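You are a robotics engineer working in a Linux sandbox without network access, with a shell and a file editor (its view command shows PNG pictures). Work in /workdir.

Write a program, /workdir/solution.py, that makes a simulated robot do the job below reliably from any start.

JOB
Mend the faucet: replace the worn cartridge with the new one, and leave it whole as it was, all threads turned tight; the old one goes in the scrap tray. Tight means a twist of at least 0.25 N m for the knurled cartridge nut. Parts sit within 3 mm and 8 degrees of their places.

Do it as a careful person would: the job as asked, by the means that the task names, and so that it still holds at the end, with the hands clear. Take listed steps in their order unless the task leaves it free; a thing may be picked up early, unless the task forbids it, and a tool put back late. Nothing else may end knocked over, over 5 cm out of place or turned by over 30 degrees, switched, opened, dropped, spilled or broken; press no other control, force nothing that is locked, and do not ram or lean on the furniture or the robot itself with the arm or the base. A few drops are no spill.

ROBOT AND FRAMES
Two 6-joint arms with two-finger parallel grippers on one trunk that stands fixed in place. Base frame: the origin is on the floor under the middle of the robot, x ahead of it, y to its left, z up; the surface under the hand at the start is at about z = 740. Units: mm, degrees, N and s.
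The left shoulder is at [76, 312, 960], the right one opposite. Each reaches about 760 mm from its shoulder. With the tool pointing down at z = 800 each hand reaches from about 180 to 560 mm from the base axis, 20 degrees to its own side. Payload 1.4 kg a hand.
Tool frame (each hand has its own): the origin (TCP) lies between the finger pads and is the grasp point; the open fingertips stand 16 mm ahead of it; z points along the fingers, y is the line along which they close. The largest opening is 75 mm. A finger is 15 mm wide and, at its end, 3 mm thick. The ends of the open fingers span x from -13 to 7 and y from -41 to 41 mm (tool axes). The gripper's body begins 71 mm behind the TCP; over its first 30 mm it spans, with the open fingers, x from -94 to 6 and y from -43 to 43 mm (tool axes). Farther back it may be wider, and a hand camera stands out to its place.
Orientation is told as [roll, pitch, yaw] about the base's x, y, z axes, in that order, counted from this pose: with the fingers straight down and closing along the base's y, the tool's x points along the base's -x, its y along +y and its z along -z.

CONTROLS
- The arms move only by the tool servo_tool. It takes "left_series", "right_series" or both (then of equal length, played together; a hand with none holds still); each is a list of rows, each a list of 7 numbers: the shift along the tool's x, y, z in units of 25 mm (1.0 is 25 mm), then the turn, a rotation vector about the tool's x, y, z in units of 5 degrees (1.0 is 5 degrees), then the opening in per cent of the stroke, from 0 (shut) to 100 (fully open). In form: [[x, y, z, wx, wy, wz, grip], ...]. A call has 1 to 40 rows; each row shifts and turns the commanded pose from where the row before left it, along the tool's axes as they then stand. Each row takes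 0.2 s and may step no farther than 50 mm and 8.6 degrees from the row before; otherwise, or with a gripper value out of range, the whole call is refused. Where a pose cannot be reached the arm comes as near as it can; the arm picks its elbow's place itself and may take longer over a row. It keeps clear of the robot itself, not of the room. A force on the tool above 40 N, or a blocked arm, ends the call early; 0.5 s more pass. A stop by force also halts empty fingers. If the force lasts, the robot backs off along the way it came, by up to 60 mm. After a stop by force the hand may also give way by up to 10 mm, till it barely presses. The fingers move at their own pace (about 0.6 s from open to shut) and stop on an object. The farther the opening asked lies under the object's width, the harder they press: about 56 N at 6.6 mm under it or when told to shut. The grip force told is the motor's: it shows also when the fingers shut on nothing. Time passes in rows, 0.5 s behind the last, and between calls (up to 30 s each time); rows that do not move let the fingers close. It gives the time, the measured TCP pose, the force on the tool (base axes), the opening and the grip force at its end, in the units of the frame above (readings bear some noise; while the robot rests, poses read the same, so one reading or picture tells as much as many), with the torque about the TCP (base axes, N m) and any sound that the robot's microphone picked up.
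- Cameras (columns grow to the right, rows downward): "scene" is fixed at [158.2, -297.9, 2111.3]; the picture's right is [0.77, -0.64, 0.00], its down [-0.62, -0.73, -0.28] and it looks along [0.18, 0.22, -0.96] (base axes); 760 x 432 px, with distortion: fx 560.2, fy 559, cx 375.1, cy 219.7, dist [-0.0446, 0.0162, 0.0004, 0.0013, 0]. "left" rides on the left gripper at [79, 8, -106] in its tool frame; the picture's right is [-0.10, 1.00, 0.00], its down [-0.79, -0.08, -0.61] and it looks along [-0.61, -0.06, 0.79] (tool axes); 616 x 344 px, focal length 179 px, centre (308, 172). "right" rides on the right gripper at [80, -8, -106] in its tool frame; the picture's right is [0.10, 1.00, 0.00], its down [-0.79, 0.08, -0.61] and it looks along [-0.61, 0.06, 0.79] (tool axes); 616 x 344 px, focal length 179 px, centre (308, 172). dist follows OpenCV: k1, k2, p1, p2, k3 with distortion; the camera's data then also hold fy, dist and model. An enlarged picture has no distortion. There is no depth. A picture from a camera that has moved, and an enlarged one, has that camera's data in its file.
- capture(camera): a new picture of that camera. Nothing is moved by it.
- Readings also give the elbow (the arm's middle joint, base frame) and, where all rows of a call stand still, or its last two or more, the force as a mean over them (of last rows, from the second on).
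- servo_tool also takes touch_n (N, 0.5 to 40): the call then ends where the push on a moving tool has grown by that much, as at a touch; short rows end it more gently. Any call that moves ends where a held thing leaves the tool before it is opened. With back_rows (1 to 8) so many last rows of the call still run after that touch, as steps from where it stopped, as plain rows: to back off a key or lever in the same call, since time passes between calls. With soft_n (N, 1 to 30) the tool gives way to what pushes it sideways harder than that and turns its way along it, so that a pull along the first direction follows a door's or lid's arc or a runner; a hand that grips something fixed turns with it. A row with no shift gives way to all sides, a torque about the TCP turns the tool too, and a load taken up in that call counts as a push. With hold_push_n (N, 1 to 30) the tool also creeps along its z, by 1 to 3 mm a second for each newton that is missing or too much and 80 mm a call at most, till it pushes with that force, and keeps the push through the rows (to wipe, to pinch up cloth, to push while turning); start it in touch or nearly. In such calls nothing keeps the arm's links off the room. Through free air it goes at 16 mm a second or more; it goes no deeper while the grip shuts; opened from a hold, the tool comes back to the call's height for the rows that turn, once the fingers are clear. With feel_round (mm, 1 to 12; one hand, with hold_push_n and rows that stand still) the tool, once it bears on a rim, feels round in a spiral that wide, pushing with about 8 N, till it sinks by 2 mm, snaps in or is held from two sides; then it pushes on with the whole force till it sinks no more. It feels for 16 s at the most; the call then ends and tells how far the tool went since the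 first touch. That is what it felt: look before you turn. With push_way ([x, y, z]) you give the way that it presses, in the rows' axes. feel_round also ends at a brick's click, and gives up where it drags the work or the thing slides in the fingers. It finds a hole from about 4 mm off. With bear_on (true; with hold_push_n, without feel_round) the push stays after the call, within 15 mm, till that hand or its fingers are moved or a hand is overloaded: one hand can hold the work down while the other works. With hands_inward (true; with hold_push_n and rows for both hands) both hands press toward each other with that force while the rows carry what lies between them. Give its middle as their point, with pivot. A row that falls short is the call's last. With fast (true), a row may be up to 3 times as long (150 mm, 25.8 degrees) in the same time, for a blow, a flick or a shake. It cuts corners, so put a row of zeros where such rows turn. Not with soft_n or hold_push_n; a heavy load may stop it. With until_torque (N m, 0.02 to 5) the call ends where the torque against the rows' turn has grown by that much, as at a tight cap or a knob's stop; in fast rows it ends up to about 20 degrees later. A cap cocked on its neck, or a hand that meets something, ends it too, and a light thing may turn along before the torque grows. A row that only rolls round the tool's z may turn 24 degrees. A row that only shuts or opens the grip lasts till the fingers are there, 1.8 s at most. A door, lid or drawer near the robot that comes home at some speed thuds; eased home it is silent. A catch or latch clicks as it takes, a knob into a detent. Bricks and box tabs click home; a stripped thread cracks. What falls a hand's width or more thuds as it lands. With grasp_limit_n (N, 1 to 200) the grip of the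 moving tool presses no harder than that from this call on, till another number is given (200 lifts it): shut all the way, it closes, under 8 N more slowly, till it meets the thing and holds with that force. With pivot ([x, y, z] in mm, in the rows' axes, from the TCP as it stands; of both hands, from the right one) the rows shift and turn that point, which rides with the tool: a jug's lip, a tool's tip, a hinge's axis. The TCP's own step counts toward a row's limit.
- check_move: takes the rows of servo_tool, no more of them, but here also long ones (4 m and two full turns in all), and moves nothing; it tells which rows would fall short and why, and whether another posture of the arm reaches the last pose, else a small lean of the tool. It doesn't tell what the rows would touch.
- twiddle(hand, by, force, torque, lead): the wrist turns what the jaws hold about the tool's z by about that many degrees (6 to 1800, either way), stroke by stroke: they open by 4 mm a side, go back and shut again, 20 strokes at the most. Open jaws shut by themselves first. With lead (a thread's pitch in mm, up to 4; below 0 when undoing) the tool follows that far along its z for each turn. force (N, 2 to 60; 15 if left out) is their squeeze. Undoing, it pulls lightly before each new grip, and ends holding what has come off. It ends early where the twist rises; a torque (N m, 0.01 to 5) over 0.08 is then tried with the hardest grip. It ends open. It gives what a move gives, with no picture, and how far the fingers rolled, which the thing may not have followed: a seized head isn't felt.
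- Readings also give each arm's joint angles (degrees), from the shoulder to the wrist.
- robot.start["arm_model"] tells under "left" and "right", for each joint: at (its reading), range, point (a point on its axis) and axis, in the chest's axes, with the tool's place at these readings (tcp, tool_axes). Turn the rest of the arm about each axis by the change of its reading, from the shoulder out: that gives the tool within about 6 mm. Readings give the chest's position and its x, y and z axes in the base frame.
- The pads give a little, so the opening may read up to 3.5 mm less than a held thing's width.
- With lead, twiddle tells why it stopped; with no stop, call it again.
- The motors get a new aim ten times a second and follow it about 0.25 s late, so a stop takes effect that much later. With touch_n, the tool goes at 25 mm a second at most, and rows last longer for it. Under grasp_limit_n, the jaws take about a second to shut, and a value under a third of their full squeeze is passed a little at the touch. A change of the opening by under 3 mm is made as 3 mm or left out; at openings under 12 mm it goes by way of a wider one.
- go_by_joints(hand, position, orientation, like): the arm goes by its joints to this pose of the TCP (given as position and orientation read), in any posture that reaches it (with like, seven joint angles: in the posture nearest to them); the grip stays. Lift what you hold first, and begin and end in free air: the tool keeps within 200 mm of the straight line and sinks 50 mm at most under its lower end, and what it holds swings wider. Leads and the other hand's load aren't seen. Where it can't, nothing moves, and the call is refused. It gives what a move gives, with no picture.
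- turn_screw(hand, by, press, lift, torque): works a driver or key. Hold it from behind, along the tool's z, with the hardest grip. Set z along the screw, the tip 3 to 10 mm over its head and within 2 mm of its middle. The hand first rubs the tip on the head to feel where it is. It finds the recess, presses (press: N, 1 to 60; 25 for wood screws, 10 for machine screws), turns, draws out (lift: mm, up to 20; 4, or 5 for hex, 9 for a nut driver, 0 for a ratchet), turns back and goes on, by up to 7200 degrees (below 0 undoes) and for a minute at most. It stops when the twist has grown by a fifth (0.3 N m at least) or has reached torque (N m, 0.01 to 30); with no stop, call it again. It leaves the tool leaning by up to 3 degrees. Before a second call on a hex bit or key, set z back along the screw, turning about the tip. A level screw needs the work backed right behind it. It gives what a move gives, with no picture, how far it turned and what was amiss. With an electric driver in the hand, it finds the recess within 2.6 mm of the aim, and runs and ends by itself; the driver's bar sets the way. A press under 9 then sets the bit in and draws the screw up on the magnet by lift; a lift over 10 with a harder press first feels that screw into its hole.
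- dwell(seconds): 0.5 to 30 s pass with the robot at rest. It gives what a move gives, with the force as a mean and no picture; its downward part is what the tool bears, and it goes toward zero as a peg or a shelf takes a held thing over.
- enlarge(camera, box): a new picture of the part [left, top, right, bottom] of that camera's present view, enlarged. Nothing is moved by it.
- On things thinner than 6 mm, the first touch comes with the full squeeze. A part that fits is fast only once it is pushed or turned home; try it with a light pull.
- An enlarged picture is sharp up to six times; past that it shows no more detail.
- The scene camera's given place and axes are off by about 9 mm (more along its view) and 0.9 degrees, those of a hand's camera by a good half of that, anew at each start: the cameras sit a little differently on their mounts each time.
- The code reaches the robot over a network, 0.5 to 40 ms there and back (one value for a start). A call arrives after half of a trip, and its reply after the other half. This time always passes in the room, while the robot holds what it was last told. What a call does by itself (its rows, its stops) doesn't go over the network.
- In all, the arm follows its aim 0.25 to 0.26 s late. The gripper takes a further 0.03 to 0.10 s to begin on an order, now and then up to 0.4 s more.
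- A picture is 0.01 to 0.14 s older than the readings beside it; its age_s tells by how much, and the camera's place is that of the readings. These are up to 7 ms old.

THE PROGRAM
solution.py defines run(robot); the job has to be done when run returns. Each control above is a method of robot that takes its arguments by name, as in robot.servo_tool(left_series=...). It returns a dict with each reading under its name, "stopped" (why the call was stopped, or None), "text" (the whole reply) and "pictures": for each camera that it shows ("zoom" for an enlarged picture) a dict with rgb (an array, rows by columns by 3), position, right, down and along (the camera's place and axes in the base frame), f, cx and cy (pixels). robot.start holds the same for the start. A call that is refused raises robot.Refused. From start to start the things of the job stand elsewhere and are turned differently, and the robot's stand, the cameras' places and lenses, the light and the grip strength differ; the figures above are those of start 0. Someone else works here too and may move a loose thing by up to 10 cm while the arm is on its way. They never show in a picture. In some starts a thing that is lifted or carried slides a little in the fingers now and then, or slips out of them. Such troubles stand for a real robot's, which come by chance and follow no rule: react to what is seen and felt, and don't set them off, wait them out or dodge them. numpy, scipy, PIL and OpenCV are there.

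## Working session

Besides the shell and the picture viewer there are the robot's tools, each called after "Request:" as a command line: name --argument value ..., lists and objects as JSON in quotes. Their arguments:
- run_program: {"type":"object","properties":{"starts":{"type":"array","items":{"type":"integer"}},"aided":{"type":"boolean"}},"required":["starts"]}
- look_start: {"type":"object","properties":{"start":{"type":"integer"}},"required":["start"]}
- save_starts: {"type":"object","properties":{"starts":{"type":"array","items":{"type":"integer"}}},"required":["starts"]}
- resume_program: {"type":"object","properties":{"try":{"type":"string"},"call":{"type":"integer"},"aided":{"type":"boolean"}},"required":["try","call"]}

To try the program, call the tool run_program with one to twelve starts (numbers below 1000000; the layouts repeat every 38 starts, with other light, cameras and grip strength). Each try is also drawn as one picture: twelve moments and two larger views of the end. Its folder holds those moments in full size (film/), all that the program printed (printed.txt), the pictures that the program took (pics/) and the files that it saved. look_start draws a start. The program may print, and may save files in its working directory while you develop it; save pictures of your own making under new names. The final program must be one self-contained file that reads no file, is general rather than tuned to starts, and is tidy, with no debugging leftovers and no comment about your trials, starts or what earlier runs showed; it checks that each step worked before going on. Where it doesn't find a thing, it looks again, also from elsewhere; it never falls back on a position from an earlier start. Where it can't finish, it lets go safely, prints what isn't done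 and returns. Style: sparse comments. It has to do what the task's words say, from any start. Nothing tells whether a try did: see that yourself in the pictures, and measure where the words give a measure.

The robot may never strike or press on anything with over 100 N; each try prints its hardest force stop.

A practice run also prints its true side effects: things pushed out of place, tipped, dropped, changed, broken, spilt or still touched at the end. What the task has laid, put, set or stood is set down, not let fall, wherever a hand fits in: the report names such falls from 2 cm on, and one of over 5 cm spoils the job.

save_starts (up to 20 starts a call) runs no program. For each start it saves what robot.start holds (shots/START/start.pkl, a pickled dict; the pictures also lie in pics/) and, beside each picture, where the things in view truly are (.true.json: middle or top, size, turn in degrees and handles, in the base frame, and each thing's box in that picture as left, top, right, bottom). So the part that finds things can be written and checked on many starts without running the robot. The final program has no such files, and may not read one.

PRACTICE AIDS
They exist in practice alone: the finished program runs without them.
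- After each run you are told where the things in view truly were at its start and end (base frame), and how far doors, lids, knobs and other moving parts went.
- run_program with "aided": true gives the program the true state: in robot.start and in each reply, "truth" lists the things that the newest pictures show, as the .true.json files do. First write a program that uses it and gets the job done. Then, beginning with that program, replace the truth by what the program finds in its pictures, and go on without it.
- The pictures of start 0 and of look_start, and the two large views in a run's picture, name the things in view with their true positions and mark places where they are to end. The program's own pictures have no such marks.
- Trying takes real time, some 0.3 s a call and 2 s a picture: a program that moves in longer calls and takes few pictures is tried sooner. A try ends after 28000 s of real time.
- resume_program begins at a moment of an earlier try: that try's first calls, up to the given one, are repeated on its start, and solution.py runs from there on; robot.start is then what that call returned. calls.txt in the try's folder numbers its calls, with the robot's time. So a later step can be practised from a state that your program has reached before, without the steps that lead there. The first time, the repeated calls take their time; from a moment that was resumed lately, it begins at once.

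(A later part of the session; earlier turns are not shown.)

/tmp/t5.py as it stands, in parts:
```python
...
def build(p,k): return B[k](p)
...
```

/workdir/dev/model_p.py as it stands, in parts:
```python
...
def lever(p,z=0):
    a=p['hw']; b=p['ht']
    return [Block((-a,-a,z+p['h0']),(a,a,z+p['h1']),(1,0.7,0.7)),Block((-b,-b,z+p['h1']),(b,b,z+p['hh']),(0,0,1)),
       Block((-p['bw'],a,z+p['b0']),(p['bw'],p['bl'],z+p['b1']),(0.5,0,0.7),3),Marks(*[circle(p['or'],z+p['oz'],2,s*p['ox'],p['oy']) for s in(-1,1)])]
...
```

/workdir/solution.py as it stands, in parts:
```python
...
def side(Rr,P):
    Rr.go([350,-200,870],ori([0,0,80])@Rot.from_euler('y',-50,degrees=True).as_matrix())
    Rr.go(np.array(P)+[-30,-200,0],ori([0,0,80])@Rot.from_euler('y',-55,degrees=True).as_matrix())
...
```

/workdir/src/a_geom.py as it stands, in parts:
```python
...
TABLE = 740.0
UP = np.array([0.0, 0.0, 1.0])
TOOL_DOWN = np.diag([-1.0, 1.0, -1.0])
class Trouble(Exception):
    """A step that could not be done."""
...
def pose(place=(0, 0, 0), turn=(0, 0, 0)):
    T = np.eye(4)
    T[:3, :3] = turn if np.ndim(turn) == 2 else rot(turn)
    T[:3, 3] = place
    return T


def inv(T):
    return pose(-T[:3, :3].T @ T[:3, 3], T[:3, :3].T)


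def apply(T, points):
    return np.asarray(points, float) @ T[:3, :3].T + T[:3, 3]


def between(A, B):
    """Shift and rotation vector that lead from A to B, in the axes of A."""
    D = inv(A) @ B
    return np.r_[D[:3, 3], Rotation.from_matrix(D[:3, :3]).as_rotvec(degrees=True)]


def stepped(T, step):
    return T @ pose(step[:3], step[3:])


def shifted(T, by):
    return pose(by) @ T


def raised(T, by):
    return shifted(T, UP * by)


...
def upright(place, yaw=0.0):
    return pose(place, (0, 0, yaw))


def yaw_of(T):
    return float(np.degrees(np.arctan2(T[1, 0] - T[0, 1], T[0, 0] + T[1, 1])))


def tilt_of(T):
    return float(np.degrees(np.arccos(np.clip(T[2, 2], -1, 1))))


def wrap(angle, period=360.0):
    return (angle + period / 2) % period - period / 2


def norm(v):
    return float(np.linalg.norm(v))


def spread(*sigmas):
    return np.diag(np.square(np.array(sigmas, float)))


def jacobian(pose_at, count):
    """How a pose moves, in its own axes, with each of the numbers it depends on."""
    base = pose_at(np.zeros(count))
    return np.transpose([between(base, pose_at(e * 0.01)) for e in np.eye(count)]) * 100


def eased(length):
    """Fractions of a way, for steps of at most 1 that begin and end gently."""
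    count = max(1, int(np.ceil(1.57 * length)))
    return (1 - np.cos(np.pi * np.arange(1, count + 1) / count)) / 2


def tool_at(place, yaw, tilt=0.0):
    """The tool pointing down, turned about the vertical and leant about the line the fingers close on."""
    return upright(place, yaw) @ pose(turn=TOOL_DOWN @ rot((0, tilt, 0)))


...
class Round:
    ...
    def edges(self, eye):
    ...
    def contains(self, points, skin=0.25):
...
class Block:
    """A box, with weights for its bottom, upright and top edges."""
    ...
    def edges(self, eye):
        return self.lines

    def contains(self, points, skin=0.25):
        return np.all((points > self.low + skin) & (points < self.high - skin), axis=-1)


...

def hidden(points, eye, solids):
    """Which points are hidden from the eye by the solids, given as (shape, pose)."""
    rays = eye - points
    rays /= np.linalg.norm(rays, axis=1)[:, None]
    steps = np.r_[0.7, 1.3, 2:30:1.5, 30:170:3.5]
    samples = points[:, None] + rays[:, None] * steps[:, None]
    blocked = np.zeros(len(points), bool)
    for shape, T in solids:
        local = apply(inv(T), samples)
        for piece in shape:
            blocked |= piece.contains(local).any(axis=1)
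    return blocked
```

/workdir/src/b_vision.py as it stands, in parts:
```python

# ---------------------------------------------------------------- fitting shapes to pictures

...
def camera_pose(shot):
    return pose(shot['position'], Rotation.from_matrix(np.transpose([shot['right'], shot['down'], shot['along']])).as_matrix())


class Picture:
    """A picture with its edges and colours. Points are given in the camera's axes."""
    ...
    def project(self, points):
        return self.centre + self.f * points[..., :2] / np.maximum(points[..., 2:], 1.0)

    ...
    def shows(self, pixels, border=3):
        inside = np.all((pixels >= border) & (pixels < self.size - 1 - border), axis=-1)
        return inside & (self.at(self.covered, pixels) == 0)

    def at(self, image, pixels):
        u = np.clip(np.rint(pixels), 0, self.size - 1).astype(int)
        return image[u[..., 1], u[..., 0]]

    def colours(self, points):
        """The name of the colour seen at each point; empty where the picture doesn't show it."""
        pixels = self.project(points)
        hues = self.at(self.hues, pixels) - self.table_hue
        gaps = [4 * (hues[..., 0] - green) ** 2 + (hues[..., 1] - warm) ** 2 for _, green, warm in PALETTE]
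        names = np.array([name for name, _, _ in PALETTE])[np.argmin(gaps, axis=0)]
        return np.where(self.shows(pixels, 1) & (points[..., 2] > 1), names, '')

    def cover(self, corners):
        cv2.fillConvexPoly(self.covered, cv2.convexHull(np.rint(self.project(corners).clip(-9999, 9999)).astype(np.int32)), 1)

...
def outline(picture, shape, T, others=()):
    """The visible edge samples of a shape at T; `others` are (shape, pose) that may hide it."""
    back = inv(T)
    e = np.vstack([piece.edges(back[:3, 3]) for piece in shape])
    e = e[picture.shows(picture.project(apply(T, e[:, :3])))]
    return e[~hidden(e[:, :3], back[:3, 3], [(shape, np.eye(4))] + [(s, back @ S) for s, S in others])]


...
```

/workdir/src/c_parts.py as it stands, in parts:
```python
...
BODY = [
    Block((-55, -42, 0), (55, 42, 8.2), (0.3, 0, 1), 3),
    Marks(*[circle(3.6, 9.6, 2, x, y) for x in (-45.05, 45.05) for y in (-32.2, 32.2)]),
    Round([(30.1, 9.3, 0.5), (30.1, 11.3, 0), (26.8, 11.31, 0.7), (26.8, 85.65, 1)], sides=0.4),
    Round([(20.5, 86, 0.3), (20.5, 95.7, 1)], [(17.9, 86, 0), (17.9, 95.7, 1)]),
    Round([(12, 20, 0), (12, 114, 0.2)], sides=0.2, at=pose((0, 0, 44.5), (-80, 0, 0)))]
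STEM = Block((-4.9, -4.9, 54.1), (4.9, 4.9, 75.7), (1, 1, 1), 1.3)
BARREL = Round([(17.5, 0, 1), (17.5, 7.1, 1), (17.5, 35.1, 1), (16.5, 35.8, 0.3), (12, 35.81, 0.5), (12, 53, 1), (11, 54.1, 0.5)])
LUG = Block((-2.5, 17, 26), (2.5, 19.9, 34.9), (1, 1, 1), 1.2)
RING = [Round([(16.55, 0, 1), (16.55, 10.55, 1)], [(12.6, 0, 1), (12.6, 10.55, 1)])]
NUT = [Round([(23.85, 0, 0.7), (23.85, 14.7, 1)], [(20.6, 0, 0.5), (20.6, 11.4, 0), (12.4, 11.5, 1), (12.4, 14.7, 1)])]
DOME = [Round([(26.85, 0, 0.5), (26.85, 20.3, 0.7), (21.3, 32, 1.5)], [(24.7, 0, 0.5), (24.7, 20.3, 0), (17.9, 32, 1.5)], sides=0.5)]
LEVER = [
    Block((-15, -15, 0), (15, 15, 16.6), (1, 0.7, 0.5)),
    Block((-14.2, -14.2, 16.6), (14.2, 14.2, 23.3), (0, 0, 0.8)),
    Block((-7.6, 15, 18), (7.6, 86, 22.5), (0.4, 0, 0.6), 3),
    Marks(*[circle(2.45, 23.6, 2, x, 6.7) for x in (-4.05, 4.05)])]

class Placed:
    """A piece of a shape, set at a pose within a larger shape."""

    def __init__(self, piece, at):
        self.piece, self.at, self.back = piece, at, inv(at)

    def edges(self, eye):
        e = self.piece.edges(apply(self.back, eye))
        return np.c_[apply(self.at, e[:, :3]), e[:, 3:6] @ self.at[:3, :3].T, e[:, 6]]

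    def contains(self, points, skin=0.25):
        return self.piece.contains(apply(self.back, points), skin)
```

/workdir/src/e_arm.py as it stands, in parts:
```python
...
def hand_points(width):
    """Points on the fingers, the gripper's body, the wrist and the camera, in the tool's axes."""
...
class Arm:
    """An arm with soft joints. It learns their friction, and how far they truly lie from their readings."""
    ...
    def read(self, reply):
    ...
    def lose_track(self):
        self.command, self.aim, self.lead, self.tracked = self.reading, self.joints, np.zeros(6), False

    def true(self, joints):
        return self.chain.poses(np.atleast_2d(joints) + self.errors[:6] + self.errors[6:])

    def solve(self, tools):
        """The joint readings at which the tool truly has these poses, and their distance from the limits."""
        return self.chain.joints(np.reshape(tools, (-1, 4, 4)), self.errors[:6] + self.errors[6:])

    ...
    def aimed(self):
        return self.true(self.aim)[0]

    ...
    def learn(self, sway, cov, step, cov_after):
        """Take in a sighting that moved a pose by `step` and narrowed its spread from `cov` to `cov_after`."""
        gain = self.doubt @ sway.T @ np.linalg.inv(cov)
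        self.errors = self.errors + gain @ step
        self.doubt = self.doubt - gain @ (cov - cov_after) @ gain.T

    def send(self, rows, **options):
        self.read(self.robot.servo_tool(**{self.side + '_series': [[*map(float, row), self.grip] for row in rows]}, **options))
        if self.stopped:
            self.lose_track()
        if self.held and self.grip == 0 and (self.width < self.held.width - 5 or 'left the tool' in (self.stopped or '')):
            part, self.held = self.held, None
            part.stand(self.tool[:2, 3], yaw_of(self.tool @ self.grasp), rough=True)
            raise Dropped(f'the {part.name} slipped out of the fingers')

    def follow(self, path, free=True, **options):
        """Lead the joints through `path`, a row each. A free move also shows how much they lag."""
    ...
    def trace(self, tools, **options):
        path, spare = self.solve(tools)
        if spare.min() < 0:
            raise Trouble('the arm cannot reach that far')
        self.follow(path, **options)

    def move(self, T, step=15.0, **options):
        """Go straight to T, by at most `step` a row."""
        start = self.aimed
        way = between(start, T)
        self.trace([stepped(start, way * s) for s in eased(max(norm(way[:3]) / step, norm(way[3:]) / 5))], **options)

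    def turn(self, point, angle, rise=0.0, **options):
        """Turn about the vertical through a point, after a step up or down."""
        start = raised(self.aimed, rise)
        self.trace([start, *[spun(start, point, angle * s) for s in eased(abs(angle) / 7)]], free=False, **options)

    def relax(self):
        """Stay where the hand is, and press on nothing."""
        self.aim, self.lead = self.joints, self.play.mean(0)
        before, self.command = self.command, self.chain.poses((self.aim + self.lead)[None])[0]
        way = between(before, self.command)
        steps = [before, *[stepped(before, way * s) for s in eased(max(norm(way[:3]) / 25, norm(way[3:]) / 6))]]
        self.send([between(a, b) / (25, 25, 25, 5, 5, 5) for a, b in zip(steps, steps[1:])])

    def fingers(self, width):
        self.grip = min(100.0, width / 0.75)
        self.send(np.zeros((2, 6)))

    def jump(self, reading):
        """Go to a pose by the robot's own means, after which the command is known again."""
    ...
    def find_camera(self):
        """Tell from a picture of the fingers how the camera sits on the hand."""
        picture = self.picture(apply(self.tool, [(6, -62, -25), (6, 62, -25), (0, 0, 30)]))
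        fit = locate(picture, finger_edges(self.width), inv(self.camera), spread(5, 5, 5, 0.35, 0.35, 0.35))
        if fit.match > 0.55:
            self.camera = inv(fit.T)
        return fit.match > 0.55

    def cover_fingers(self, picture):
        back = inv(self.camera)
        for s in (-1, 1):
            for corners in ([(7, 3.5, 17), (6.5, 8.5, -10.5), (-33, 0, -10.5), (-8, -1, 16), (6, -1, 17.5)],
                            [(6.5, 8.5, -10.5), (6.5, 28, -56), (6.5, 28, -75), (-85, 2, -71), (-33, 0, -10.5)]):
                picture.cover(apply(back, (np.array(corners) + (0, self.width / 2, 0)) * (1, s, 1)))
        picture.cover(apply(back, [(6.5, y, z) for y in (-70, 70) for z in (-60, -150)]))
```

View /tmp/m.png

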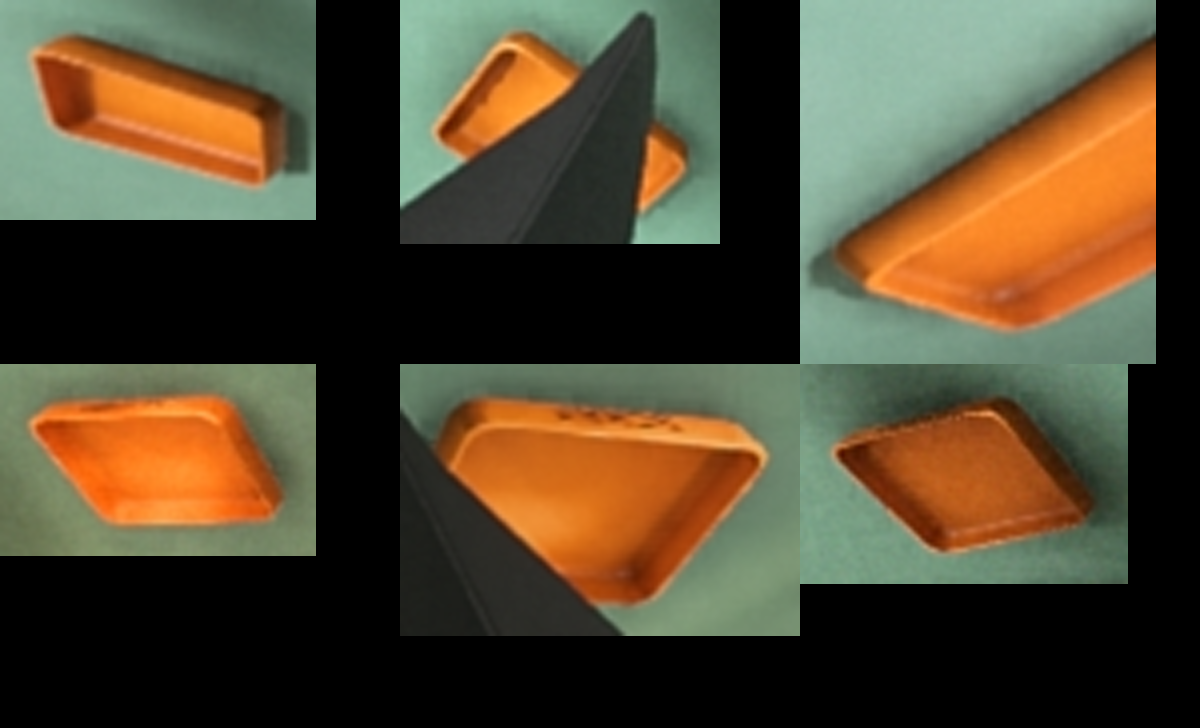

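```bash
cd /workdir; python3 - <<'E'
s=open('src/c_parts.py').read()
i=s.index('\n\nclass Placed')
placed=s[i:]
s=s[:i]+'''TRAY = [Block(low, high, (0.5, 0, 1), 4) for low, high in [
    ((-50, -53, 0), (-46, 53, 22)), ((46, -53, 0), (50, 53, 22)), ((-38, -65, 0), (38, -61, 22)), ((-38, 61, 0), (38, 65, 22))]]
TRAY.append(Block((-46, -61, 0), (46, 61, 4), (0, 0, 0)))
PITCH = 1.5


class Thing:
    """Something that stands on the table, or on another thing.

    It shows from above as a patch of `colour` and `area`; `turns` are the ways it may lie along that patch.
    """

    def __init__(self, name, shape, colour, area, level, turns=(0,)):
        self.name, self.shape, self.colour, self.area, self.level, self.turns = name, shape, colour, area, level, turns
        self.points = np.vstack([piece.edges(np.array([300.0, 0, 0]))[:, :3] for piece in shape])[::3]
        self.middle = np.zeros(3)
        self.base, self.at, self.seen_by = None, None, None

    @property
    def T(self):
        return self.at if self.base is None else self.base.T @ self.at

    def stand(self, place, yaw, seen_by=None):
        self.base, self.at, self.seen_by = None, upright((*place[:2], TABLE), yaw), seen_by


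class Part(Thing):
    """A part of the faucet.

    The fingers read `width` on it and reach down to `tips` above its foot. Its foot sits at `seat` above the
    table, begins to fit closely at `mouth`, within `capture` of the axis, and is off the faucet at `clear`.
    """

    def __init__(self, *looks, width, tips, seat, mouth, capture, clear=138, yaws=range(-180, 180, 15), tilts=(0, -5, -10)):
        super().__init__(*looks)
        self.width, self.tips, self.seat, self.mouth, self.capture, self.clear = width, tips, seat, mouth, capture, clear
        self.opening = min(75, width + 22)
        self.grasps = np.array([self.grasp(yaw, tilt) for yaw in yaws for tilt in tilts])

    def grasp(self, yaw, tilt):
        """The tool's pose in the part's axes."""
        lean = np.radians(tilt)
        lowest = 8 * np.cos(lean) + max(-10 * np.sin(lean), 4 * np.sin(lean))
        return tool_at((0, 0, self.tips + lowest), yaw, tilt) @ pose((3, 0, -8))


def cartridge(name, colour):
    return Part(name, [BARREL, STEM, LUG], colour, 1300, 28, (0, 22, 45, 67), width=22.7, tips=39.5, seat=62, mouth=96,
                capture=1.5, clear=96, tilts=(0, -10, -20, -30, -40, -50))
'''
open('src/c_parts.py','w').write(s)
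g=open('src/a_geom.py').read()
g=g.replace('\n\ndef hidden(',placed+'\n\ndef hidden(')
open('src/a_geom.py','w').write(g)
e=open('src/e_arm.py').read()
e=e.replace("yaw_of(self.tool @ self.grasp), rough=True)","yaw_of(self.tool @ self.grasp))").replace("part.stand(self.tool[:2, 3]","part.stand(self.tool[:3, 3]")
open('src/e_arm.py','w').write(e)
E
cat > src/f_bench.py <<'E'


# ---------------------------------------------------------------- the table from above

CELL = 5.0
GRID = np.mgrid[0:1000:CELL, -800:800:CELL].transpose(1, 2, 0)
LIFT = 80.0

# Poses for a part with the cost of each; `mounted` tells whether they are on the faucet.
Goal = namedtuple('Goal', 'poses costs mounted')


def cells(points):
    index = np.clip(np.rint((points[..., :2] - GRID[0, 0]) / CELL), 0, np.array(GRID.shape[:2]) - 1).astype(int)
    return index[..., 0], index[..., 1]


def grown(image, radius):
    """A mask or height map widened by a radius, or narrowed by a negative one."""
    disc = cv2.getStructuringElement(cv2.MORPH_ELLIPSE, (2 * round(abs(radius) / CELL) + 1,) * 2)
    return (cv2.dilate if radius > 0 else cv2.erode)(image.astype(np.float32), disc).astype(image.dtype)


def top_view(picture, eye, level=0.0):
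    return picture.colours(apply(inv(eye), np.dstack([GRID, np.full(GRID.shape[:2], TABLE + level)])))


def patches(picture, eye, thing):
    """Patches on the table that look like the thing, the likeliest first; each as the poses it would have there."""
    view = top_view(picture, eye, thing.level)
    count, labels = cv2.connectedComponents(grown(grown(view == thing.colour, 10), -10).astype(np.uint8))
    found = []
    for patch in (labels == k for k in range(1, count)):
        size = patch.sum() * CELL ** 2 / thing.area
        if 0.2 < size < 4 and np.mean(view[grown(patch, 25) & ~grown(patch, 10)] == 'table') > 0.3:
            middle, (length, breadth), angle = cv2.minAreaRect(GRID[patch].astype(np.float32))
            yaw = angle - 90 * (length > breadth)
            far = 0 if thing.at is None else norm(middle - thing.T[:2, 3]) / 150
            found.append((abs(np.log(size)) + far, [upright((*middle, TABLE), yaw + turn) @ pose(-thing.middle) for turn in thing.turns]))
    return [poses for _, poses in sorted(found, key=lambda item: item[0])[:3]]


def gaps(tools, points, ground):
    """How high the lowest of the points stays over the ground, at each pose of the tool."""
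    found = [np.zeros(0)]
    for first in range(0, len(tools), 2000):
        T = tools[first:first + 2000]
        room = points @ T[:, :3, :3].transpose(0, 2, 1) + T[:, None, :3, 3]
        found.append((room[..., 2] - ground[cells(room)]).min(1))
    return np.concatenate(found)


class Bench:
    """What stands where, and how the hands get about and look at it."""

    def __init__(self, robot):
        self.robot, self.arms = robot, [Arm(robot, 'left'), Arm(robot, 'right')]
        self.faucet = Thing('faucet', BODY, 'teal', 7000, 8, (90, 270, 0, 180))
        self.tray = Thing('scrap tray', TRAY, 'yellow', 13000, 12)
        self.worn, self.new = cartridge('worn cartridge', 'brown'), cartridge('new cartridge', 'blue')
        self.nut = Part('nut', NUT, 'yellow', 1800, 10, width=47, tips=2, seat=88, mouth=104.5, capture=1.2)
        self.ring = Part('ring', RING, 'red', 850, 6, width=31.3, tips=2, seat=103, mouth=116, capture=1.3)
        self.dome = Part('dome', DOME, 'grey', 1100, 30, width=52.4, tips=3, seat=86, mouth=102.7, capture=1.0)
        self.lever = Part('lever', LEVER, 'grey', 2000, 22, (0, 180), width=29.4, tips=2, seat=120.5, mouth=138, capture=0.6,
                          yaws=(90,), tilts=(0, 5, -5, -10, -20))
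        self.lever.middle = np.array([0, 35.5, 0])
        self.things = [self.faucet, self.tray, self.worn, self.new, self.nut, self.ring, self.dome, self.lever]
        for part in self.worn, self.nut, self.ring, self.dome, self.lever:
            part.base, part.at = self.faucet, upright((0, 0, part.seat))
        self.lever.at = stepped(self.lever.at, (0, 0, 0, -3, 0, 0))
        self.clutter = np.full(GRID.shape[:2], TABLE + 1)
        self.table_hues = {}
        for name, shot in robot.start['pictures'].items():
            picture = Picture(shot)
            pixels = picture.project(apply(inv(camera_pose(shot)), np.mgrid[250:650:10, -450:450:10, TABLE:TABLE + 1].reshape(3, -1).T))
            hues = picture.at(picture.hues, pixels[picture.shows(pixels)])
            self.table_hues[name] = np.median(np.vstack([hues[hues[:, 0] > 0.1], (0.2, -0.05)]), axis=0)
        self.scene_shift = np.zeros(3)

    def standing(self):
        held = [arm.held for arm in self.arms]
        return [thing for thing in self.things if thing not in held and (thing.base or thing).at is not None]

    # -------- keeping clear

    def ground(self, skip=()):
        """How high things stand on and near each cell."""
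        heights = self.clutter.copy()
        for thing in self.standing():
            if thing not in skip and thing.base not in skip:
                points = apply(thing.T, thing.points)
                np.maximum.at(heights, cells(points), points[:, 2])
        return grown(heights, 10)

    def rate(self, arm, part, tools, mounted):
        """The cost of taking or leaving the part with the tool at each pose; infinite where that can't be done."""
        flat = tools.reshape(-1, 4, 4)
        lean = np.degrees(np.arccos(np.clip(-flat[:, 2, 2], -1, 1)))
        costs = np.where(mounted & (lean > 22), np.inf, lean / 25)
        for height in 0, self.lift(part, mounted):
            spare = arm.solve(raised(flat, height))[1]
            costs += np.where(spare > 2.5, 8 / spare.clip(2.5, 30), np.inf)
        ground, able = self.ground([part, self.faucet] if mounted else [part]), np.isfinite(costs)
        for heights, cost in (ground, np.inf), (grown(ground, 15), 1.0):
            costs[able] += np.where(gaps(flat[able], hand_points(part.opening), heights) > -0.5, 0, cost)
        return costs.reshape(tools.shape[:-2])

    @staticmethod
    def lift(part, mounted):
        return part.clear + 9 - part.seat if mounted else LIFT

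    def spots(self, part):
        """Bare places on the table for a part, the roomiest and nearest to the faucet first."""
        ground = self.ground([part])
        places = GRID[::8, ::8][ground[::8, ::8] <= TABLE]
        poses = np.array([upright((*place, TABLE), yaw) for place in places if 280 < place[0] < 600 for yaw in range(0, 360, 30)])
        poses = poses.reshape(-1, 4, 4)
        poses = poses[gaps(poses, part.points, grown(ground, 15)) > -0.5]
        costs = np.linalg.norm(poses[:, :2, 3] - self.faucet.T[:2, 3], axis=1) / 400
        return Goal(poses, costs + 0.5 * (gaps(poses, part.points, grown(ground, 40)) < -0.5), False)

    def route(self, arm, goal):
        """Joint angles between which the hand and its load keep clear of everything, from here to the goal."""
        points = hand_points(arm.width)
        if arm.held:
            points = np.vstack([points, apply(arm.grasp, arm.held.points)])
        ground = np.maximum(self.ground(), TABLE + 55)
        ends = arm.true([arm.joints, goal])
        at_ends = gaps(ends, points, ground)

        def is_clear(a, b, margin):
            tools = arm.true(np.linspace(a, b, int(abs(b - a).max() / 1.2) + 3))
            needed = np.full(len(tools), margin)
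            for end, gap in zip(ends, at_ends):
                near = np.linalg.norm(tools[:, :2, 3] - end[:2, 3], axis=1) < (45 if gap > 2 else 8)
                needed[near] = np.minimum(needed[near], gap - 2)
            return np.all(gaps(tools, points, ground) >= needed)

        def stops(T):
            inward = (arm.chain.points[0] - T[:3, 3]) * (1, 1, 0)
            joints, spare = arm.solve([shifted(T, inward / norm(inward) * back + UP * up) for back in (0, 60, 130) for up in (0, 25, 70, 130)])
            return joints[spare > 1]

        for margin in 20.0, 8.0:
            firsts = [q for q in stops(ends[0]) if is_clear(arm.joints, q, margin)]
            lasts = [q for q in stops(ends[1]) if is_clear(q, goal, margin)]
            ways = [[arm.joints, a, b, goal] for a in [arm.joints, *firsts] for b in [goal, *lasts]]
            for way in sorted(ways, key=lambda way: np.sqrt(np.linalg.norm(np.diff(way, axis=0), axis=1)).sum()):
                if is_clear(way[1], way[2], margin):
                    return way
        raise Trouble('there is no clear way for the hand')

    def travel(self, arm, T):
        for other in self.arms:
            if other is not arm and T is not arm.home and norm(other.tool[:3, 3] - other.home[:3, 3]) > 40:
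                self.travel(other, other.home)
        if not arm.tracked:
            arm.jump(arm.reading)
        (goal,), (spare,) = arm.solve(T)
        if spare < 0:
            raise Trouble('the arm cannot reach that far')
        way, path = self.route(arm, goal), []
        for a, b in zip(way, way[1:]):
            tools = arm.true(np.linspace(a, b, 9))
            length = 8 * max(max(norm(s[:3]) / 38, norm(s[3:]) / 6.5) for s in map(between, tools, tools[1:]))
            path += [a + (b - a) * s for s in eased(length) if length > 0.01]
        arm.follow(path or [goal])
        if arm.stopped or norm(arm.tool[:3, 3] - T[:3, 3]) > 20:
            arm.lose_track()
            raise Trouble('the arm was held up on its way')

    # -------- seeing

    def shoot(self, arm, points, margin=8.0):
        points = np.vstack([points + step * margin for step in np.vstack([np.eye(3), -np.eye(3)])])
        if arm.held:
            points = np.vstack([points, apply(arm.tool @ arm.grasp, arm.held.points * 1.2)])
        picture = arm.picture(points)
        picture.table_hue = self.table_hues[arm.side]
        arm.cover_fingers(picture)
        return picture

    def shape_of(self, thing, without=None):
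        return thing.shape + [Placed(piece, part.at) for part in self.standing() if part.base is thing and part is not without
                              for piece in part.shape]

    def solids(self, arm, thing, T):
        """What may hide a thing at T from the camera."""
        back = inv(arm.eye)
        found = [(other.shape, back @ other.T) for other in self.standing()
                 if thing not in (other, other.base) and norm(other.T[:2, 3] - T[:2, 3]) < 130]
        return found + [(arm.held.shape, inv(arm.camera) @ arm.grasp)] if arm.held not in (None, thing) else found

    def sight(self, arm, picture, thing, poses, own):
        """Fit the thing to the picture near one of the poses, with the spread `own`; this also corrects the arm."""
        fits = []
        for T in poses:
            sway, prior = arm.sway(T), inv(arm.eye) @ T
            cov = sway @ arm.doubt @ sway.T + own
            fits.append((locate(picture, self.shape_of(thing), prior, cov, self.solids(arm, thing, T)), sway, cov, prior))
        fit, sway, cov, prior = max(fits, key=lambda item: item[0].score)
        if fit.score < 0.4 or fit.count < 20:
            return False
        arm.learn(sway, cov, between(prior, fit.T), fit.cov)
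        T = arm.eye @ fit.T
        if thing.base:
            thing.at = inv(thing.base.T) @ T
        else:
            thing.stand(T[:3, 3], yaw_of(T), arm)
        return True

    def sight_held(self, arm, picture):
        """Measure how the part lies in the fingers; it may have slid along the pads or swung between them."""
        part, prior = arm.held, inv(arm.camera) @ arm.grasp
        J = jacobian(lambda step: stepped(pose((-3, 0, 8)), step) @ pose((3, 0, -8)) @ arm.grasp, 6)
        others = self.solids(arm, part, arm.tool)
        for sigmas in (1.5, 0.6, 1.5, 0.7, 1.5, 1.5), (5, 0.7, 6, 0.8, 8, 3):
            fit = locate(picture, part.shape, prior, J @ spread(*sigmas) @ J.T, others)
            if fit.score > 0.5:
                break
        if fit.score > 0.35:
            arm.grasp = arm.camera @ fit.T
        return fit.score > 0.35

    def look(self, arm, thing):
        """Look at a thing where it is thought to be, and at the part in the hand."""
        base = thing.base or thing
        points = [apply(other.T, other.points) for other in self.standing() if base in (other, other.base)]
        sway = arm.sway(base.T)[:3]
        picture = self.shoot(arm, np.vstack(points), 8 + 2 * np.sqrt(np.diag(sway @ arm.doubt @ sway.T).max()))
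        if arm.held and not self.sight_held(arm, picture):
            raise Trouble(f'the {arm.held.name} cannot be made out in the fingers')
        own = spread(1, 1, 0.05, 0.02, 0.02, 0.3) if base is self.faucet else spread(4, 4, 0.4, 0.2, 0.2, 4)
        seen = self.sight(arm, picture, base, [base.T], own)
        if seen and thing.base:
            seen = self.sight(arm, picture, thing, [thing.T], spread(0.6, 0.6, 1, 1.5, 1.5, 3))
        return picture if seen else None

    def view(self, place, arms, level=30.0, shun=()):
        """Bring a hand's camera over a place, at a yaw unlike those to shun. Returns the arm."""
        yaws, tilts, aways = np.reshape(np.meshgrid(range(-120, 121, 15), (0, -15, -30, -45), (130, 200, 300)), (3, -1))
        tools = np.array([tool_at((*place[:2], TABLE + level), yaw, tilt) @ pose((0, 0, -away)) for yaw, tilt, away in zip(yaws, tilts, aways)])
        clear = gaps(tools, hand_points(75), np.maximum(grown(self.ground(), 25), TABLE + 60)) > 25
        alike = sum(abs(yaws - yaw) < 50 for yaw in shun)
        options = []
        for arm in arms:
            joints, spare = arm.solve(tools)
            costs = abs(joints - arm.joints).max(1) / 150 - tilts / 30 + aways / 50 + 8 / spare.clip(2, 30) + 3 * alike
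            costs[~clear | (spare < 4)] = np.inf
            options.append((costs.min(), arm, tools[costs.argmin()]))
        cost, arm, tool = min(options, key=lambda option: option[0])
        if np.isfinite(cost):
            self.travel(arm, tool)
            return arm

    def overview(self):
        """The scene camera's picture and pose, with the arms drawn back and blanked out."""
        for arm in self.arms:
            self.travel(arm, arm.home)
        height, width = self.robot.start['pictures']['scene']['rgb'].shape[:2]
        shot = self.robot.enlarge(camera='scene', box=[0, 0, width, height])['pictures']['zoom']
        picture, eye = Picture(shot), shifted(camera_pose(shot), self.scene_shift)
        picture.table_hue = self.table_hues['scene']
        for arm in self.arms:
            hand = apply(arm.tool, hand_points(75))
            for points in hand, [arm.chain.points[0], arm.elbow], [arm.elbow, apply(arm.tool, (-44, 0, -220))]:
                pad = 25 if points is hand else 75
                picture.cover(apply(inv(eye), np.vstack([points + step * pad for step in np.vstack([np.eye(3), -np.eye(3)])])))
        return picture, eye

    def places_for(self, thing):
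        """Where to look for a thing: where it was, where the scene camera shows its like, then all over the table."""
        if thing.at is not None:
            yield thing.T[:2, 3]
        for poses in patches(*self.overview(), thing):
            yield apply(poses[0], thing.middle)[:2]
        yield from itertools.product((520, 340), (250, 450, 50, -150, -350))

    def find(self, thing, arms=None):
        """Find a thing that stands on the table with a hand's camera."""
        level = 75 if thing is self.faucet else 30
        for place in self.places_for(thing):
            arm = self.view(place, arms or self.arms, level) or self.view(place, self.arms, level)
            if not arm:
                continue
            for poses in patches(self.shoot(arm, np.array([(*place, TABLE)]), 170), arm.eye, thing):
                middle = apply(poses[0], thing.middle)
                if norm(middle[:2] - place) > 60:
                    arm, place = self.view(middle, [arm], level) or arm, middle[:2]
                picture = self.shoot(arm, np.vstack([apply(T, thing.points) for T in poses]), 40 if thing is self.faucet else 25)
                if len(thing.turns) == 1 and thing.at is not None and thing is not self.tray:
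                    poses = [upright(poses[0][:3, 3], yaw_of(thing.T))]
                if self.sight(arm, picture, thing, poses, spread(9, 9, 0.4, 0.2, 0.2, 10)):
                    return
        raise Trouble(f'the {thing.name} was not found')

    def find_lug(self, part):
        """The stem tells a cartridge's yaw but for quarter turns; see on which side the lug stands out."""
        arm, shun = part.seen_by, []
        probes = np.mgrid[-1.5:1.6:1, 18.3:19.5:0.5, 27:34.5:1].reshape(3, -1).T
        for _ in range(4):
            picture = self.look(arm, part)
            if not picture:
                break
            shares = []
            for quarter in range(4):
                T = inv(arm.eye) @ stepped(part.T, (0, 0, 0, 0, 0, 90 * quarter))
                points = apply(T, probes)
                rays = probes - inv(T)[:3, 3]
                along = probes[:, None] + (rays / np.linalg.norm(rays, axis=1)[:, None])[:, None] * np.arange(-50, 51)[:, None]
                seen = picture.colours(points[~BARREL.contains(along, -0.7).any(1)])
                shares.append(np.sum(seen == part.colour) / (np.sum(seen != '') + 8))
            if max(shares) > 0.55 and sorted(shares)[-2] < 0.25:
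                part.stand(part.T[:3, 3], yaw_of(part.T) + 90 * np.argmax(shares), arm)
                return
            shun.append(yaw_of(arm.tool @ pose(turn=TOOL_DOWN)))
            self.view(part.T[:3, 3], [arm], shun=shun)
        part.seen_by = None
        raise Trouble(f'the lug of the {part.name} was not seen')

    def survey(self):
        for arm in self.arms:
            arm.jump(arm.home)
            arm.fingers(75)
            arm.find_camera()
        picture, eye = self.overview()
        self.chart(picture, eye)
        found = patches(picture, eye, self.faucet)
        if found:
            self.faucet.at = found[0][0]
        self.find(self.faucet)
        if found and norm(self.faucet.T[:3, 3] - found[0][0][:3, 3]) < 80:
            self.scene_shift = self.faucet.T[:3, 3] - found[0][0][:3, 3]
        eye = shifted(eye, self.scene_shift)
        self.chart(picture, eye)
        for thing in self.tray, self.new:
            found = patches(picture, eye, thing)
            if found:
                thing.at = found[0][0]
            else:
                self.find(thing)

    def chart(self, picture, eye):
        """Map what else stands about: low clutter, and large tall things such as the leaflet."""
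        view = top_view(picture, eye)
        tall = grown(grown(grown(view == 'grey', 25), -80), 60)
        depth = np.zeros(GRID.shape[:2])
        for row in range(1, len(depth)):
            depth[row] = (depth[row - 1] + CELL) * tall[row]
        specks = ~grown(grown(view != 'table', -5), 5)
        self.clutter = TABLE + np.where(specks, 0, np.where(np.isin(view, ('grey', 'green')), 35.0, 1.0))
        self.clutter = np.where(tall, TABLE + np.minimum(3 * depth, 235), self.clutter)
        self.clutter[GRID[..., 0] < 165] = TABLE + 200
E
cat > src/g_job.py <<'E'


# ---------------------------------------------------------------- the job

class Mender(Bench):

    def holder(self, part):
        return next((arm for arm in self.arms if arm.held is part), None)

    def plan(self, part, goal):
        """An arm and a grasp that bring the part to the goal; else those for a stop on the table, with that stop."""
        def best(costs):
            arm = min(self.arms, key=lambda arm: costs[arm].min(initial=np.inf))
            return (arm, part.grasps[costs[arm].argmin()]) if np.isfinite(costs[arm]).any() else None

        def rated(arm, goal, able=True):
            costs = np.full((len(goal.poses), len(part.grasps)), np.inf)
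            able = able & np.ones(len(part.grasps), bool)
            costs[:, able] = self.rate(arm, part, goal.poses[:, None] @ part.grasps[able], goal.mounted) + goal.costs[:, None]
            return costs

        start = {arm: rated(arm, Goal(part.T[None], np.zeros(1), bool(part.base)))[0] for arm in self.arms}
        choice = best({arm: start[arm] + rated(arm, goal, np.isfinite(start[arm])).min(0, initial=np.inf) for arm in self.arms})
        if choice:
            return *choice, None
        stops = self.spots(part)
        finish = {arm: rated(arm, goal).min(0, initial=np.inf) for arm in self.arms}
        onward = np.min([(rated(arm, stops, np.isfinite(finish[arm])) + finish[arm]).min(1) for arm in self.arms], axis=0)
        stops = Goal(stops.poses[np.isfinite(onward)], onward[np.isfinite(onward)], False)
        choice = best({arm: start[arm] + rated(arm, stops, np.isfinite(start[arm])).min(0, initial=np.inf) for arm in self.arms})
        if not choice:
            raise Trouble(f'no hand can bring the {part.name} where it has to go')
        return *choice, stops

    def take(self, part, goal):
        """Pick the part up in a way that suits the goal, changing hands or grips on the table if need be."""
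        for _ in range(8):
            arm = self.holder(part)
            if arm:
                if np.isfinite(self.rate(arm, part, goal.poses @ inv(arm.grasp), goal.mounted)).any():
                    return arm
                self.set_down(arm, self.spots(part))
            arm, grasp, stops = self.plan(part, goal)
            if not part.base and part.seen_by is not arm:
                self.find(part, [arm])
                if part is self.new:
                    self.find_lug(part)
            elif self.pick(arm, part, grasp) and stops:
                self.set_down(arm, stops)
        raise Trouble(f'the {part.name} could not be picked up')

    def close_on(self, arm, part, grasp, lift):
        """Come down on the part, looking on the way, and shut the fingers. Returns whether they hold it."""
        arm.fingers(part.opening)
        self.travel(arm, raised(part.T @ grasp, lift))
        for height in 5, 0:
            if not self.look(arm, part):
                break
            if height:
                arm.move(raised(part.T @ grasp, lift))
            arm.move(raised(part.T @ grasp, height), 10)
            if arm.stopped or arm.tool[2, 3] - arm.aimed[2, 3] > 6:
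                break
        else:
            arm.fingers(0)
            if abs(arm.width - part.width) < 2.5:
                arm.relax()
                return True
            arm.fingers(part.opening)
        arm.relax()
        arm.move(raised(arm.aimed, (part.T @ grasp)[2, 3] + lift - arm.aimed[2, 3]))
        part.seen_by = None
        return False

    def pick(self, arm, part, grasp):
        lift = self.lift(part, bool(part.base))
        if part.base:
            lift += part.seat - part.at[2, 3]
        if not self.close_on(arm, part, grasp, lift):
            return False
        arm.held, arm.grasp = part, inv(grasp)
        arm.move(raised(arm.aimed, lift), 6, free=False)
        if arm.stopped or arm.aimed[2, 3] - arm.tool[2, 3] > 8:
            arm.relax()
            self.let_go(arm, lift)
            raise Trouble(f'the {part.name} does not come off')
        part.base = None
        return True

    def let_go(self, arm, lift):
        part = arm.held
        arm.relax()
        arm.held = None
        arm.fingers(part.opening)
        arm.move(raised(arm.aimed, lift))

    def lower(self, arm, T):
        """Put the held part down at T, by touch."""
        part = arm.held
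        arm.move(raised(T @ inv(arm.grasp), LIFT))
        arm.move(raised(T @ inv(arm.grasp), 8), 10)
        for _ in range(8):
            if arm.stopped or arm.tool[2, 3] - arm.aimed[2, 3] > 4:
                break
            arm.move(raised(arm.aimed, -5), 3, free=False)
        found = arm.tool @ arm.grasp
        if abs(found[2, 3] - T[2, 3]) > 14:
            arm.relax()
            arm.move(raised(T @ inv(arm.grasp), LIFT))
            raise Trouble(f'the {part.name} found no footing')
        part.stand(found[:3, 3], yaw_of(found), arm)
        self.let_go(arm, LIFT)

    def hover(self, arm, goal):
        """Carry the held part over the best of the goal's poses, and return that."""
        part = arm.held
        costs = goal.costs + self.rate(arm, part, goal.poses @ inv(arm.grasp), goal.mounted)
        if not np.isfinite(costs).any():
            raise Trouble(f'the hand cannot bring the {part.name} there')
        T = goal.poses[costs.argmin()]
        self.travel(arm, raised(T @ inv(arm.grasp), self.lift(part, goal.mounted)))
        return T

    def set_down(self, arm, goal):
        part = arm.held
        for _ in range(6):
            T = self.hover(arm, goal)
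            footprint = np.zeros(GRID.shape[:2], bool)
            footprint[cells(apply(T, part.points))] = True
            footprint = grown(footprint, 20)
            points = np.c_[GRID[footprint], np.full(footprint.sum(), TABLE)]
            picture = self.shoot(arm, points)
            self.sight_held(arm, picture)
            picture.cover(apply(inv(arm.camera) @ arm.grasp, np.vstack([part.points + 3 * step for step in (*np.eye(3), *-np.eye(3))])))
            if np.sum(~np.isin(picture.colours(apply(inv(arm.eye), points)), ('', 'table'))) <= 4:
                return self.lower(arm, T)
            goal = goal._replace(costs=np.where(np.linalg.norm(goal.poses[:, :3, 3] - T[:3, 3], axis=1) < 60, np.inf, goal.costs))
        raise Trouble(f'there is no room to set the {part.name} down')

    def put_aside(self, part):
        if part.base or self.holder(part):
            self.set_down(self.take(part, self.spots(part)), self.spots(part))

    def in_tray(self):
        poses = [self.tray.T @ upright((0, y, 4), yaw) for y in (0, -15, 15) for yaw in range(0, 360, 30)]
        return Goal(np.array(poses), np.repeat([0, 0.7, 0.7], 12), False)

    def scrap(self):
        for _ in range(4):
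            arm = self.take(self.worn, self.in_tray())
            if self.tray.seen_by is not arm:
                self.find(self.tray, [arm])
                continue
            place = inv(self.tray.T) @ self.hover(arm, self.in_tray())
            if self.look(arm, self.tray):
                self.lower(arm, self.tray.T @ place)
                return
            self.tray.seen_by = None
        raise Trouble('the worn cartridge could not be brought to the tray')

    # -------- the nut

    def stroke(self, arm):
        """A lean of the hand, and the yaws between which it can work the nut."""
        yaws, options = np.arange(-150, 151, 5), []
        for tilt in 0, -5, -10, -15:
            tools = np.array([upright(self.nut.T[:3, 3], yaw) @ self.nut.grasp(0, tilt) for yaw in yaws])
            able = np.all([arm.solve(raised(tools, height))[1] > 6 for height in (-12, 12)], axis=0)
            able &= gaps(tools, hand_points(75), self.ground([self.faucet])) > 5
            for run in np.split(yaws, np.flatnonzero(np.diff(able)) + 1):
                if able[yaws == run[0]]:
                    reach, middle = min(130, run[-1] - run[0]), (run[0] + run[-1]) / 2
                    options.append((reach + 3 * tilt, tilt, middle - reach / 2, middle + reach / 2))
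        if not options:
            raise Trouble('the hand has no room to turn the nut')
        return max(options)[1:]

    def reach_nut(self, arm):
        """Bring the open fingers down round the nut."""
        grasps = self.nut.grasps[:, None] if False else self.nut.grasps
        costs = self.rate(arm, self.nut, self.nut.T @ grasps, True)
        tilt, low, high = self.stroke(arm)
        tools = self.nut.T @ grasps
        yaws = np.array([yaw_of(T @ pose(turn=TOOL_DOWN)) for T in tools])
        tool = tools[np.argmin(costs + 10 * ((yaws < low - 20) | (yaws > high + 20)))]
        grasp = inv(self.nut.T) @ tool
        arm.fingers(70)
        self.travel(arm, raised(tool, self.lift(self.nut, True)))
        if not self.look(arm, self.nut):
            raise Trouble('the nut is not seen on the faucet')
        arm.move(raised(self.nut.T @ grasp, self.lift(self.nut, True)))
        arm.move(self.nut.T @ grasp, 10)
        return tilt, low, high, grasp

    def grip_nut(self, arm, yaw, tilt, look):
        axis = self.nut.T[:3, 3]
        arm.turn(axis, wrap(yaw - yaw_of(arm.aimed @ pose(turn=TOOL_DOWN))))
        if look:
            self.look(arm, self.faucet)
        arm.move(upright(self.nut.T[:3, 3], yaw) @ self.nut.grasp(0, tilt))
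        arm.fingers(0)
        if abs(arm.width - self.nut.width) > 2.5:
            arm.fingers(70)
            raise Trouble('the fingers missed the nut')
        arm.relax()
        return self.nut.T[:3, 3]

    def screw(self, arm, axis, angle, rise, limit):
        """One stroke; it ends early where the twist grows by the limit. Returns how far the hand turned and rose."""
        before = arm.tool
        arm.turn(axis, angle, rise, until_torque=limit)
        turned, rose, stopped = yaw_of(arm.tool @ inv(before)), arm.tool[2, 3] - before[2, 3], arm.stopped
        self.nut.at[2, 3] = np.clip(self.nut.at[2, 3] + PITCH * turned / 360, self.nut.seat, self.nut.seat + 6.5)
        return turned, rose, stopped

    def leave_nut(self, arm, grasp):
        arm.fingers(70)
        tool = self.nut.T @ grasp
        arm.turn(self.nut.T[:3, 3], yaw_of(tool @ inv(arm.aimed)))
        arm.move(tool)
        arm.move(raised(tool, self.nut.clear + 9 - self.nut.at[2, 3]))

    def unscrew(self):
        arm = self.faucet.seen_by
        tilt, low, high, grasp = self.reach_nut(arm)
        try:
            for count in range(int(8 * 360 / (high - low))):
                axis = self.grip_nut(arm, low, tilt, count % 3 == 0)
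                _, rose, _ = self.screw(arm, axis, high - low, 10, 1.2)
                if rose > 6:
                    arm.move(raised(arm.aimed, -11), 4, free=False)
                arm.relax()
                arm.fingers(70)
                if rose > 6:
                    return
            raise Trouble('the nut does not come loose')
        finally:
            self.leave_nut(arm, grasp)

    def tighten(self):
        arm = self.faucet.seen_by
        tilt, low, high, grasp = self.reach_nut(arm)
        try:
            stopped = False
            for count in range(int(8 * 360 / (high - low))):
                axis = self.grip_nut(arm, (low + high) / 2 if stopped else high, tilt, stopped or count % 3 == 0)
                if stopped:
                    twist = 0.0
                    for _ in range(16):
                        arm.turn(axis, -1.5)
                        twist = -arm.torque[2] if False else abs(arm.torque[2])
                        if twist > 0.55 or arm.stopped:
                            break
                    stopped = False
                else:
                    twist, stopped = 0.0, self.screw(arm, axis, low - high, -10, 0.25)[2]
                arm.relax()
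                arm.fingers(70)
                if twist > 0.55:
                    return
            raise Trouble('the nut does not get tight')
        finally:
            self.leave_nut(arm, grasp)

    # -------- putting together

    def seats(self, part):
        yaws = (0,) if part in (self.new, self.lever) else range(0, 360, 15)
        poses = np.array([self.faucet.T @ upright((0, 0, part.seat), yaw) for yaw in yaws])
        return Goal(poses, np.where(np.array(yaws) == 0, 0, 0 if part is self.nut else 4.0), True)

    def offset(self, arm, seat):
        """Where the foot of the held part is, from its seat."""
        return (inv(self.faucet.T @ seat) @ arm.tool @ arm.grasp)[:3, 3]

    def bring(self, arm, seat, place, step=5.0, **options):
        arm.move(self.faucet.T @ seat @ pose(place) @ inv(arm.grasp), step, **options)

    def see_faucet(self, arm):
        if not self.look(arm, self.faucet):
            raise Trouble('the faucet is not seen')

    def enter(self, arm, seat):
        """Start the held part into its fit, by light touches round the place where it seems to belong."""
        part = arm.held
        mouth = part.mouth - part.seat
        spots = np.mgrid[-4:4.1:0.2, -4:4.1:0.2].reshape(2, -1).T
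        belief = np.exp(-0.5 * np.square(spots).sum(1) / 0.6 ** 2) + 0.04 * np.exp(-0.5 * np.square(spots).sum(1) / 1.5 ** 2)
        catches = 1 / (1 + np.exp((np.linalg.norm(spots[:, None] - spots, axis=2) - part.capture) / 0.2))
        for count in range(30):
            aim = spots[np.argmax(catches @ belief)]
            self.bring(arm, seat, (*aim, mouth + 3))
            if count % 3 == 0:
                self.see_faucet(arm)
            for _ in range(4):
                if norm(self.offset(arm, seat)[:2] - aim) < 0.5 * part.capture:
                    break
                self.bring(arm, seat, (*aim, mouth + 3))
            self.bring(arm, seat, (*aim, mouth - 8), 3, free=False)
            reached = self.offset(arm, seat)
            if reached[2] < mouth - 4:
                return reached[:2]
            belief *= 1 - 0.85 * catches[np.argmin(np.linalg.norm(spots - reached[:2], axis=1))]
        raise Trouble(f'the {part.name} does not go in')

    def fit(self, part):
        """Put a part on the faucet, as far as it goes without force."""
        goal = self.seats(part)
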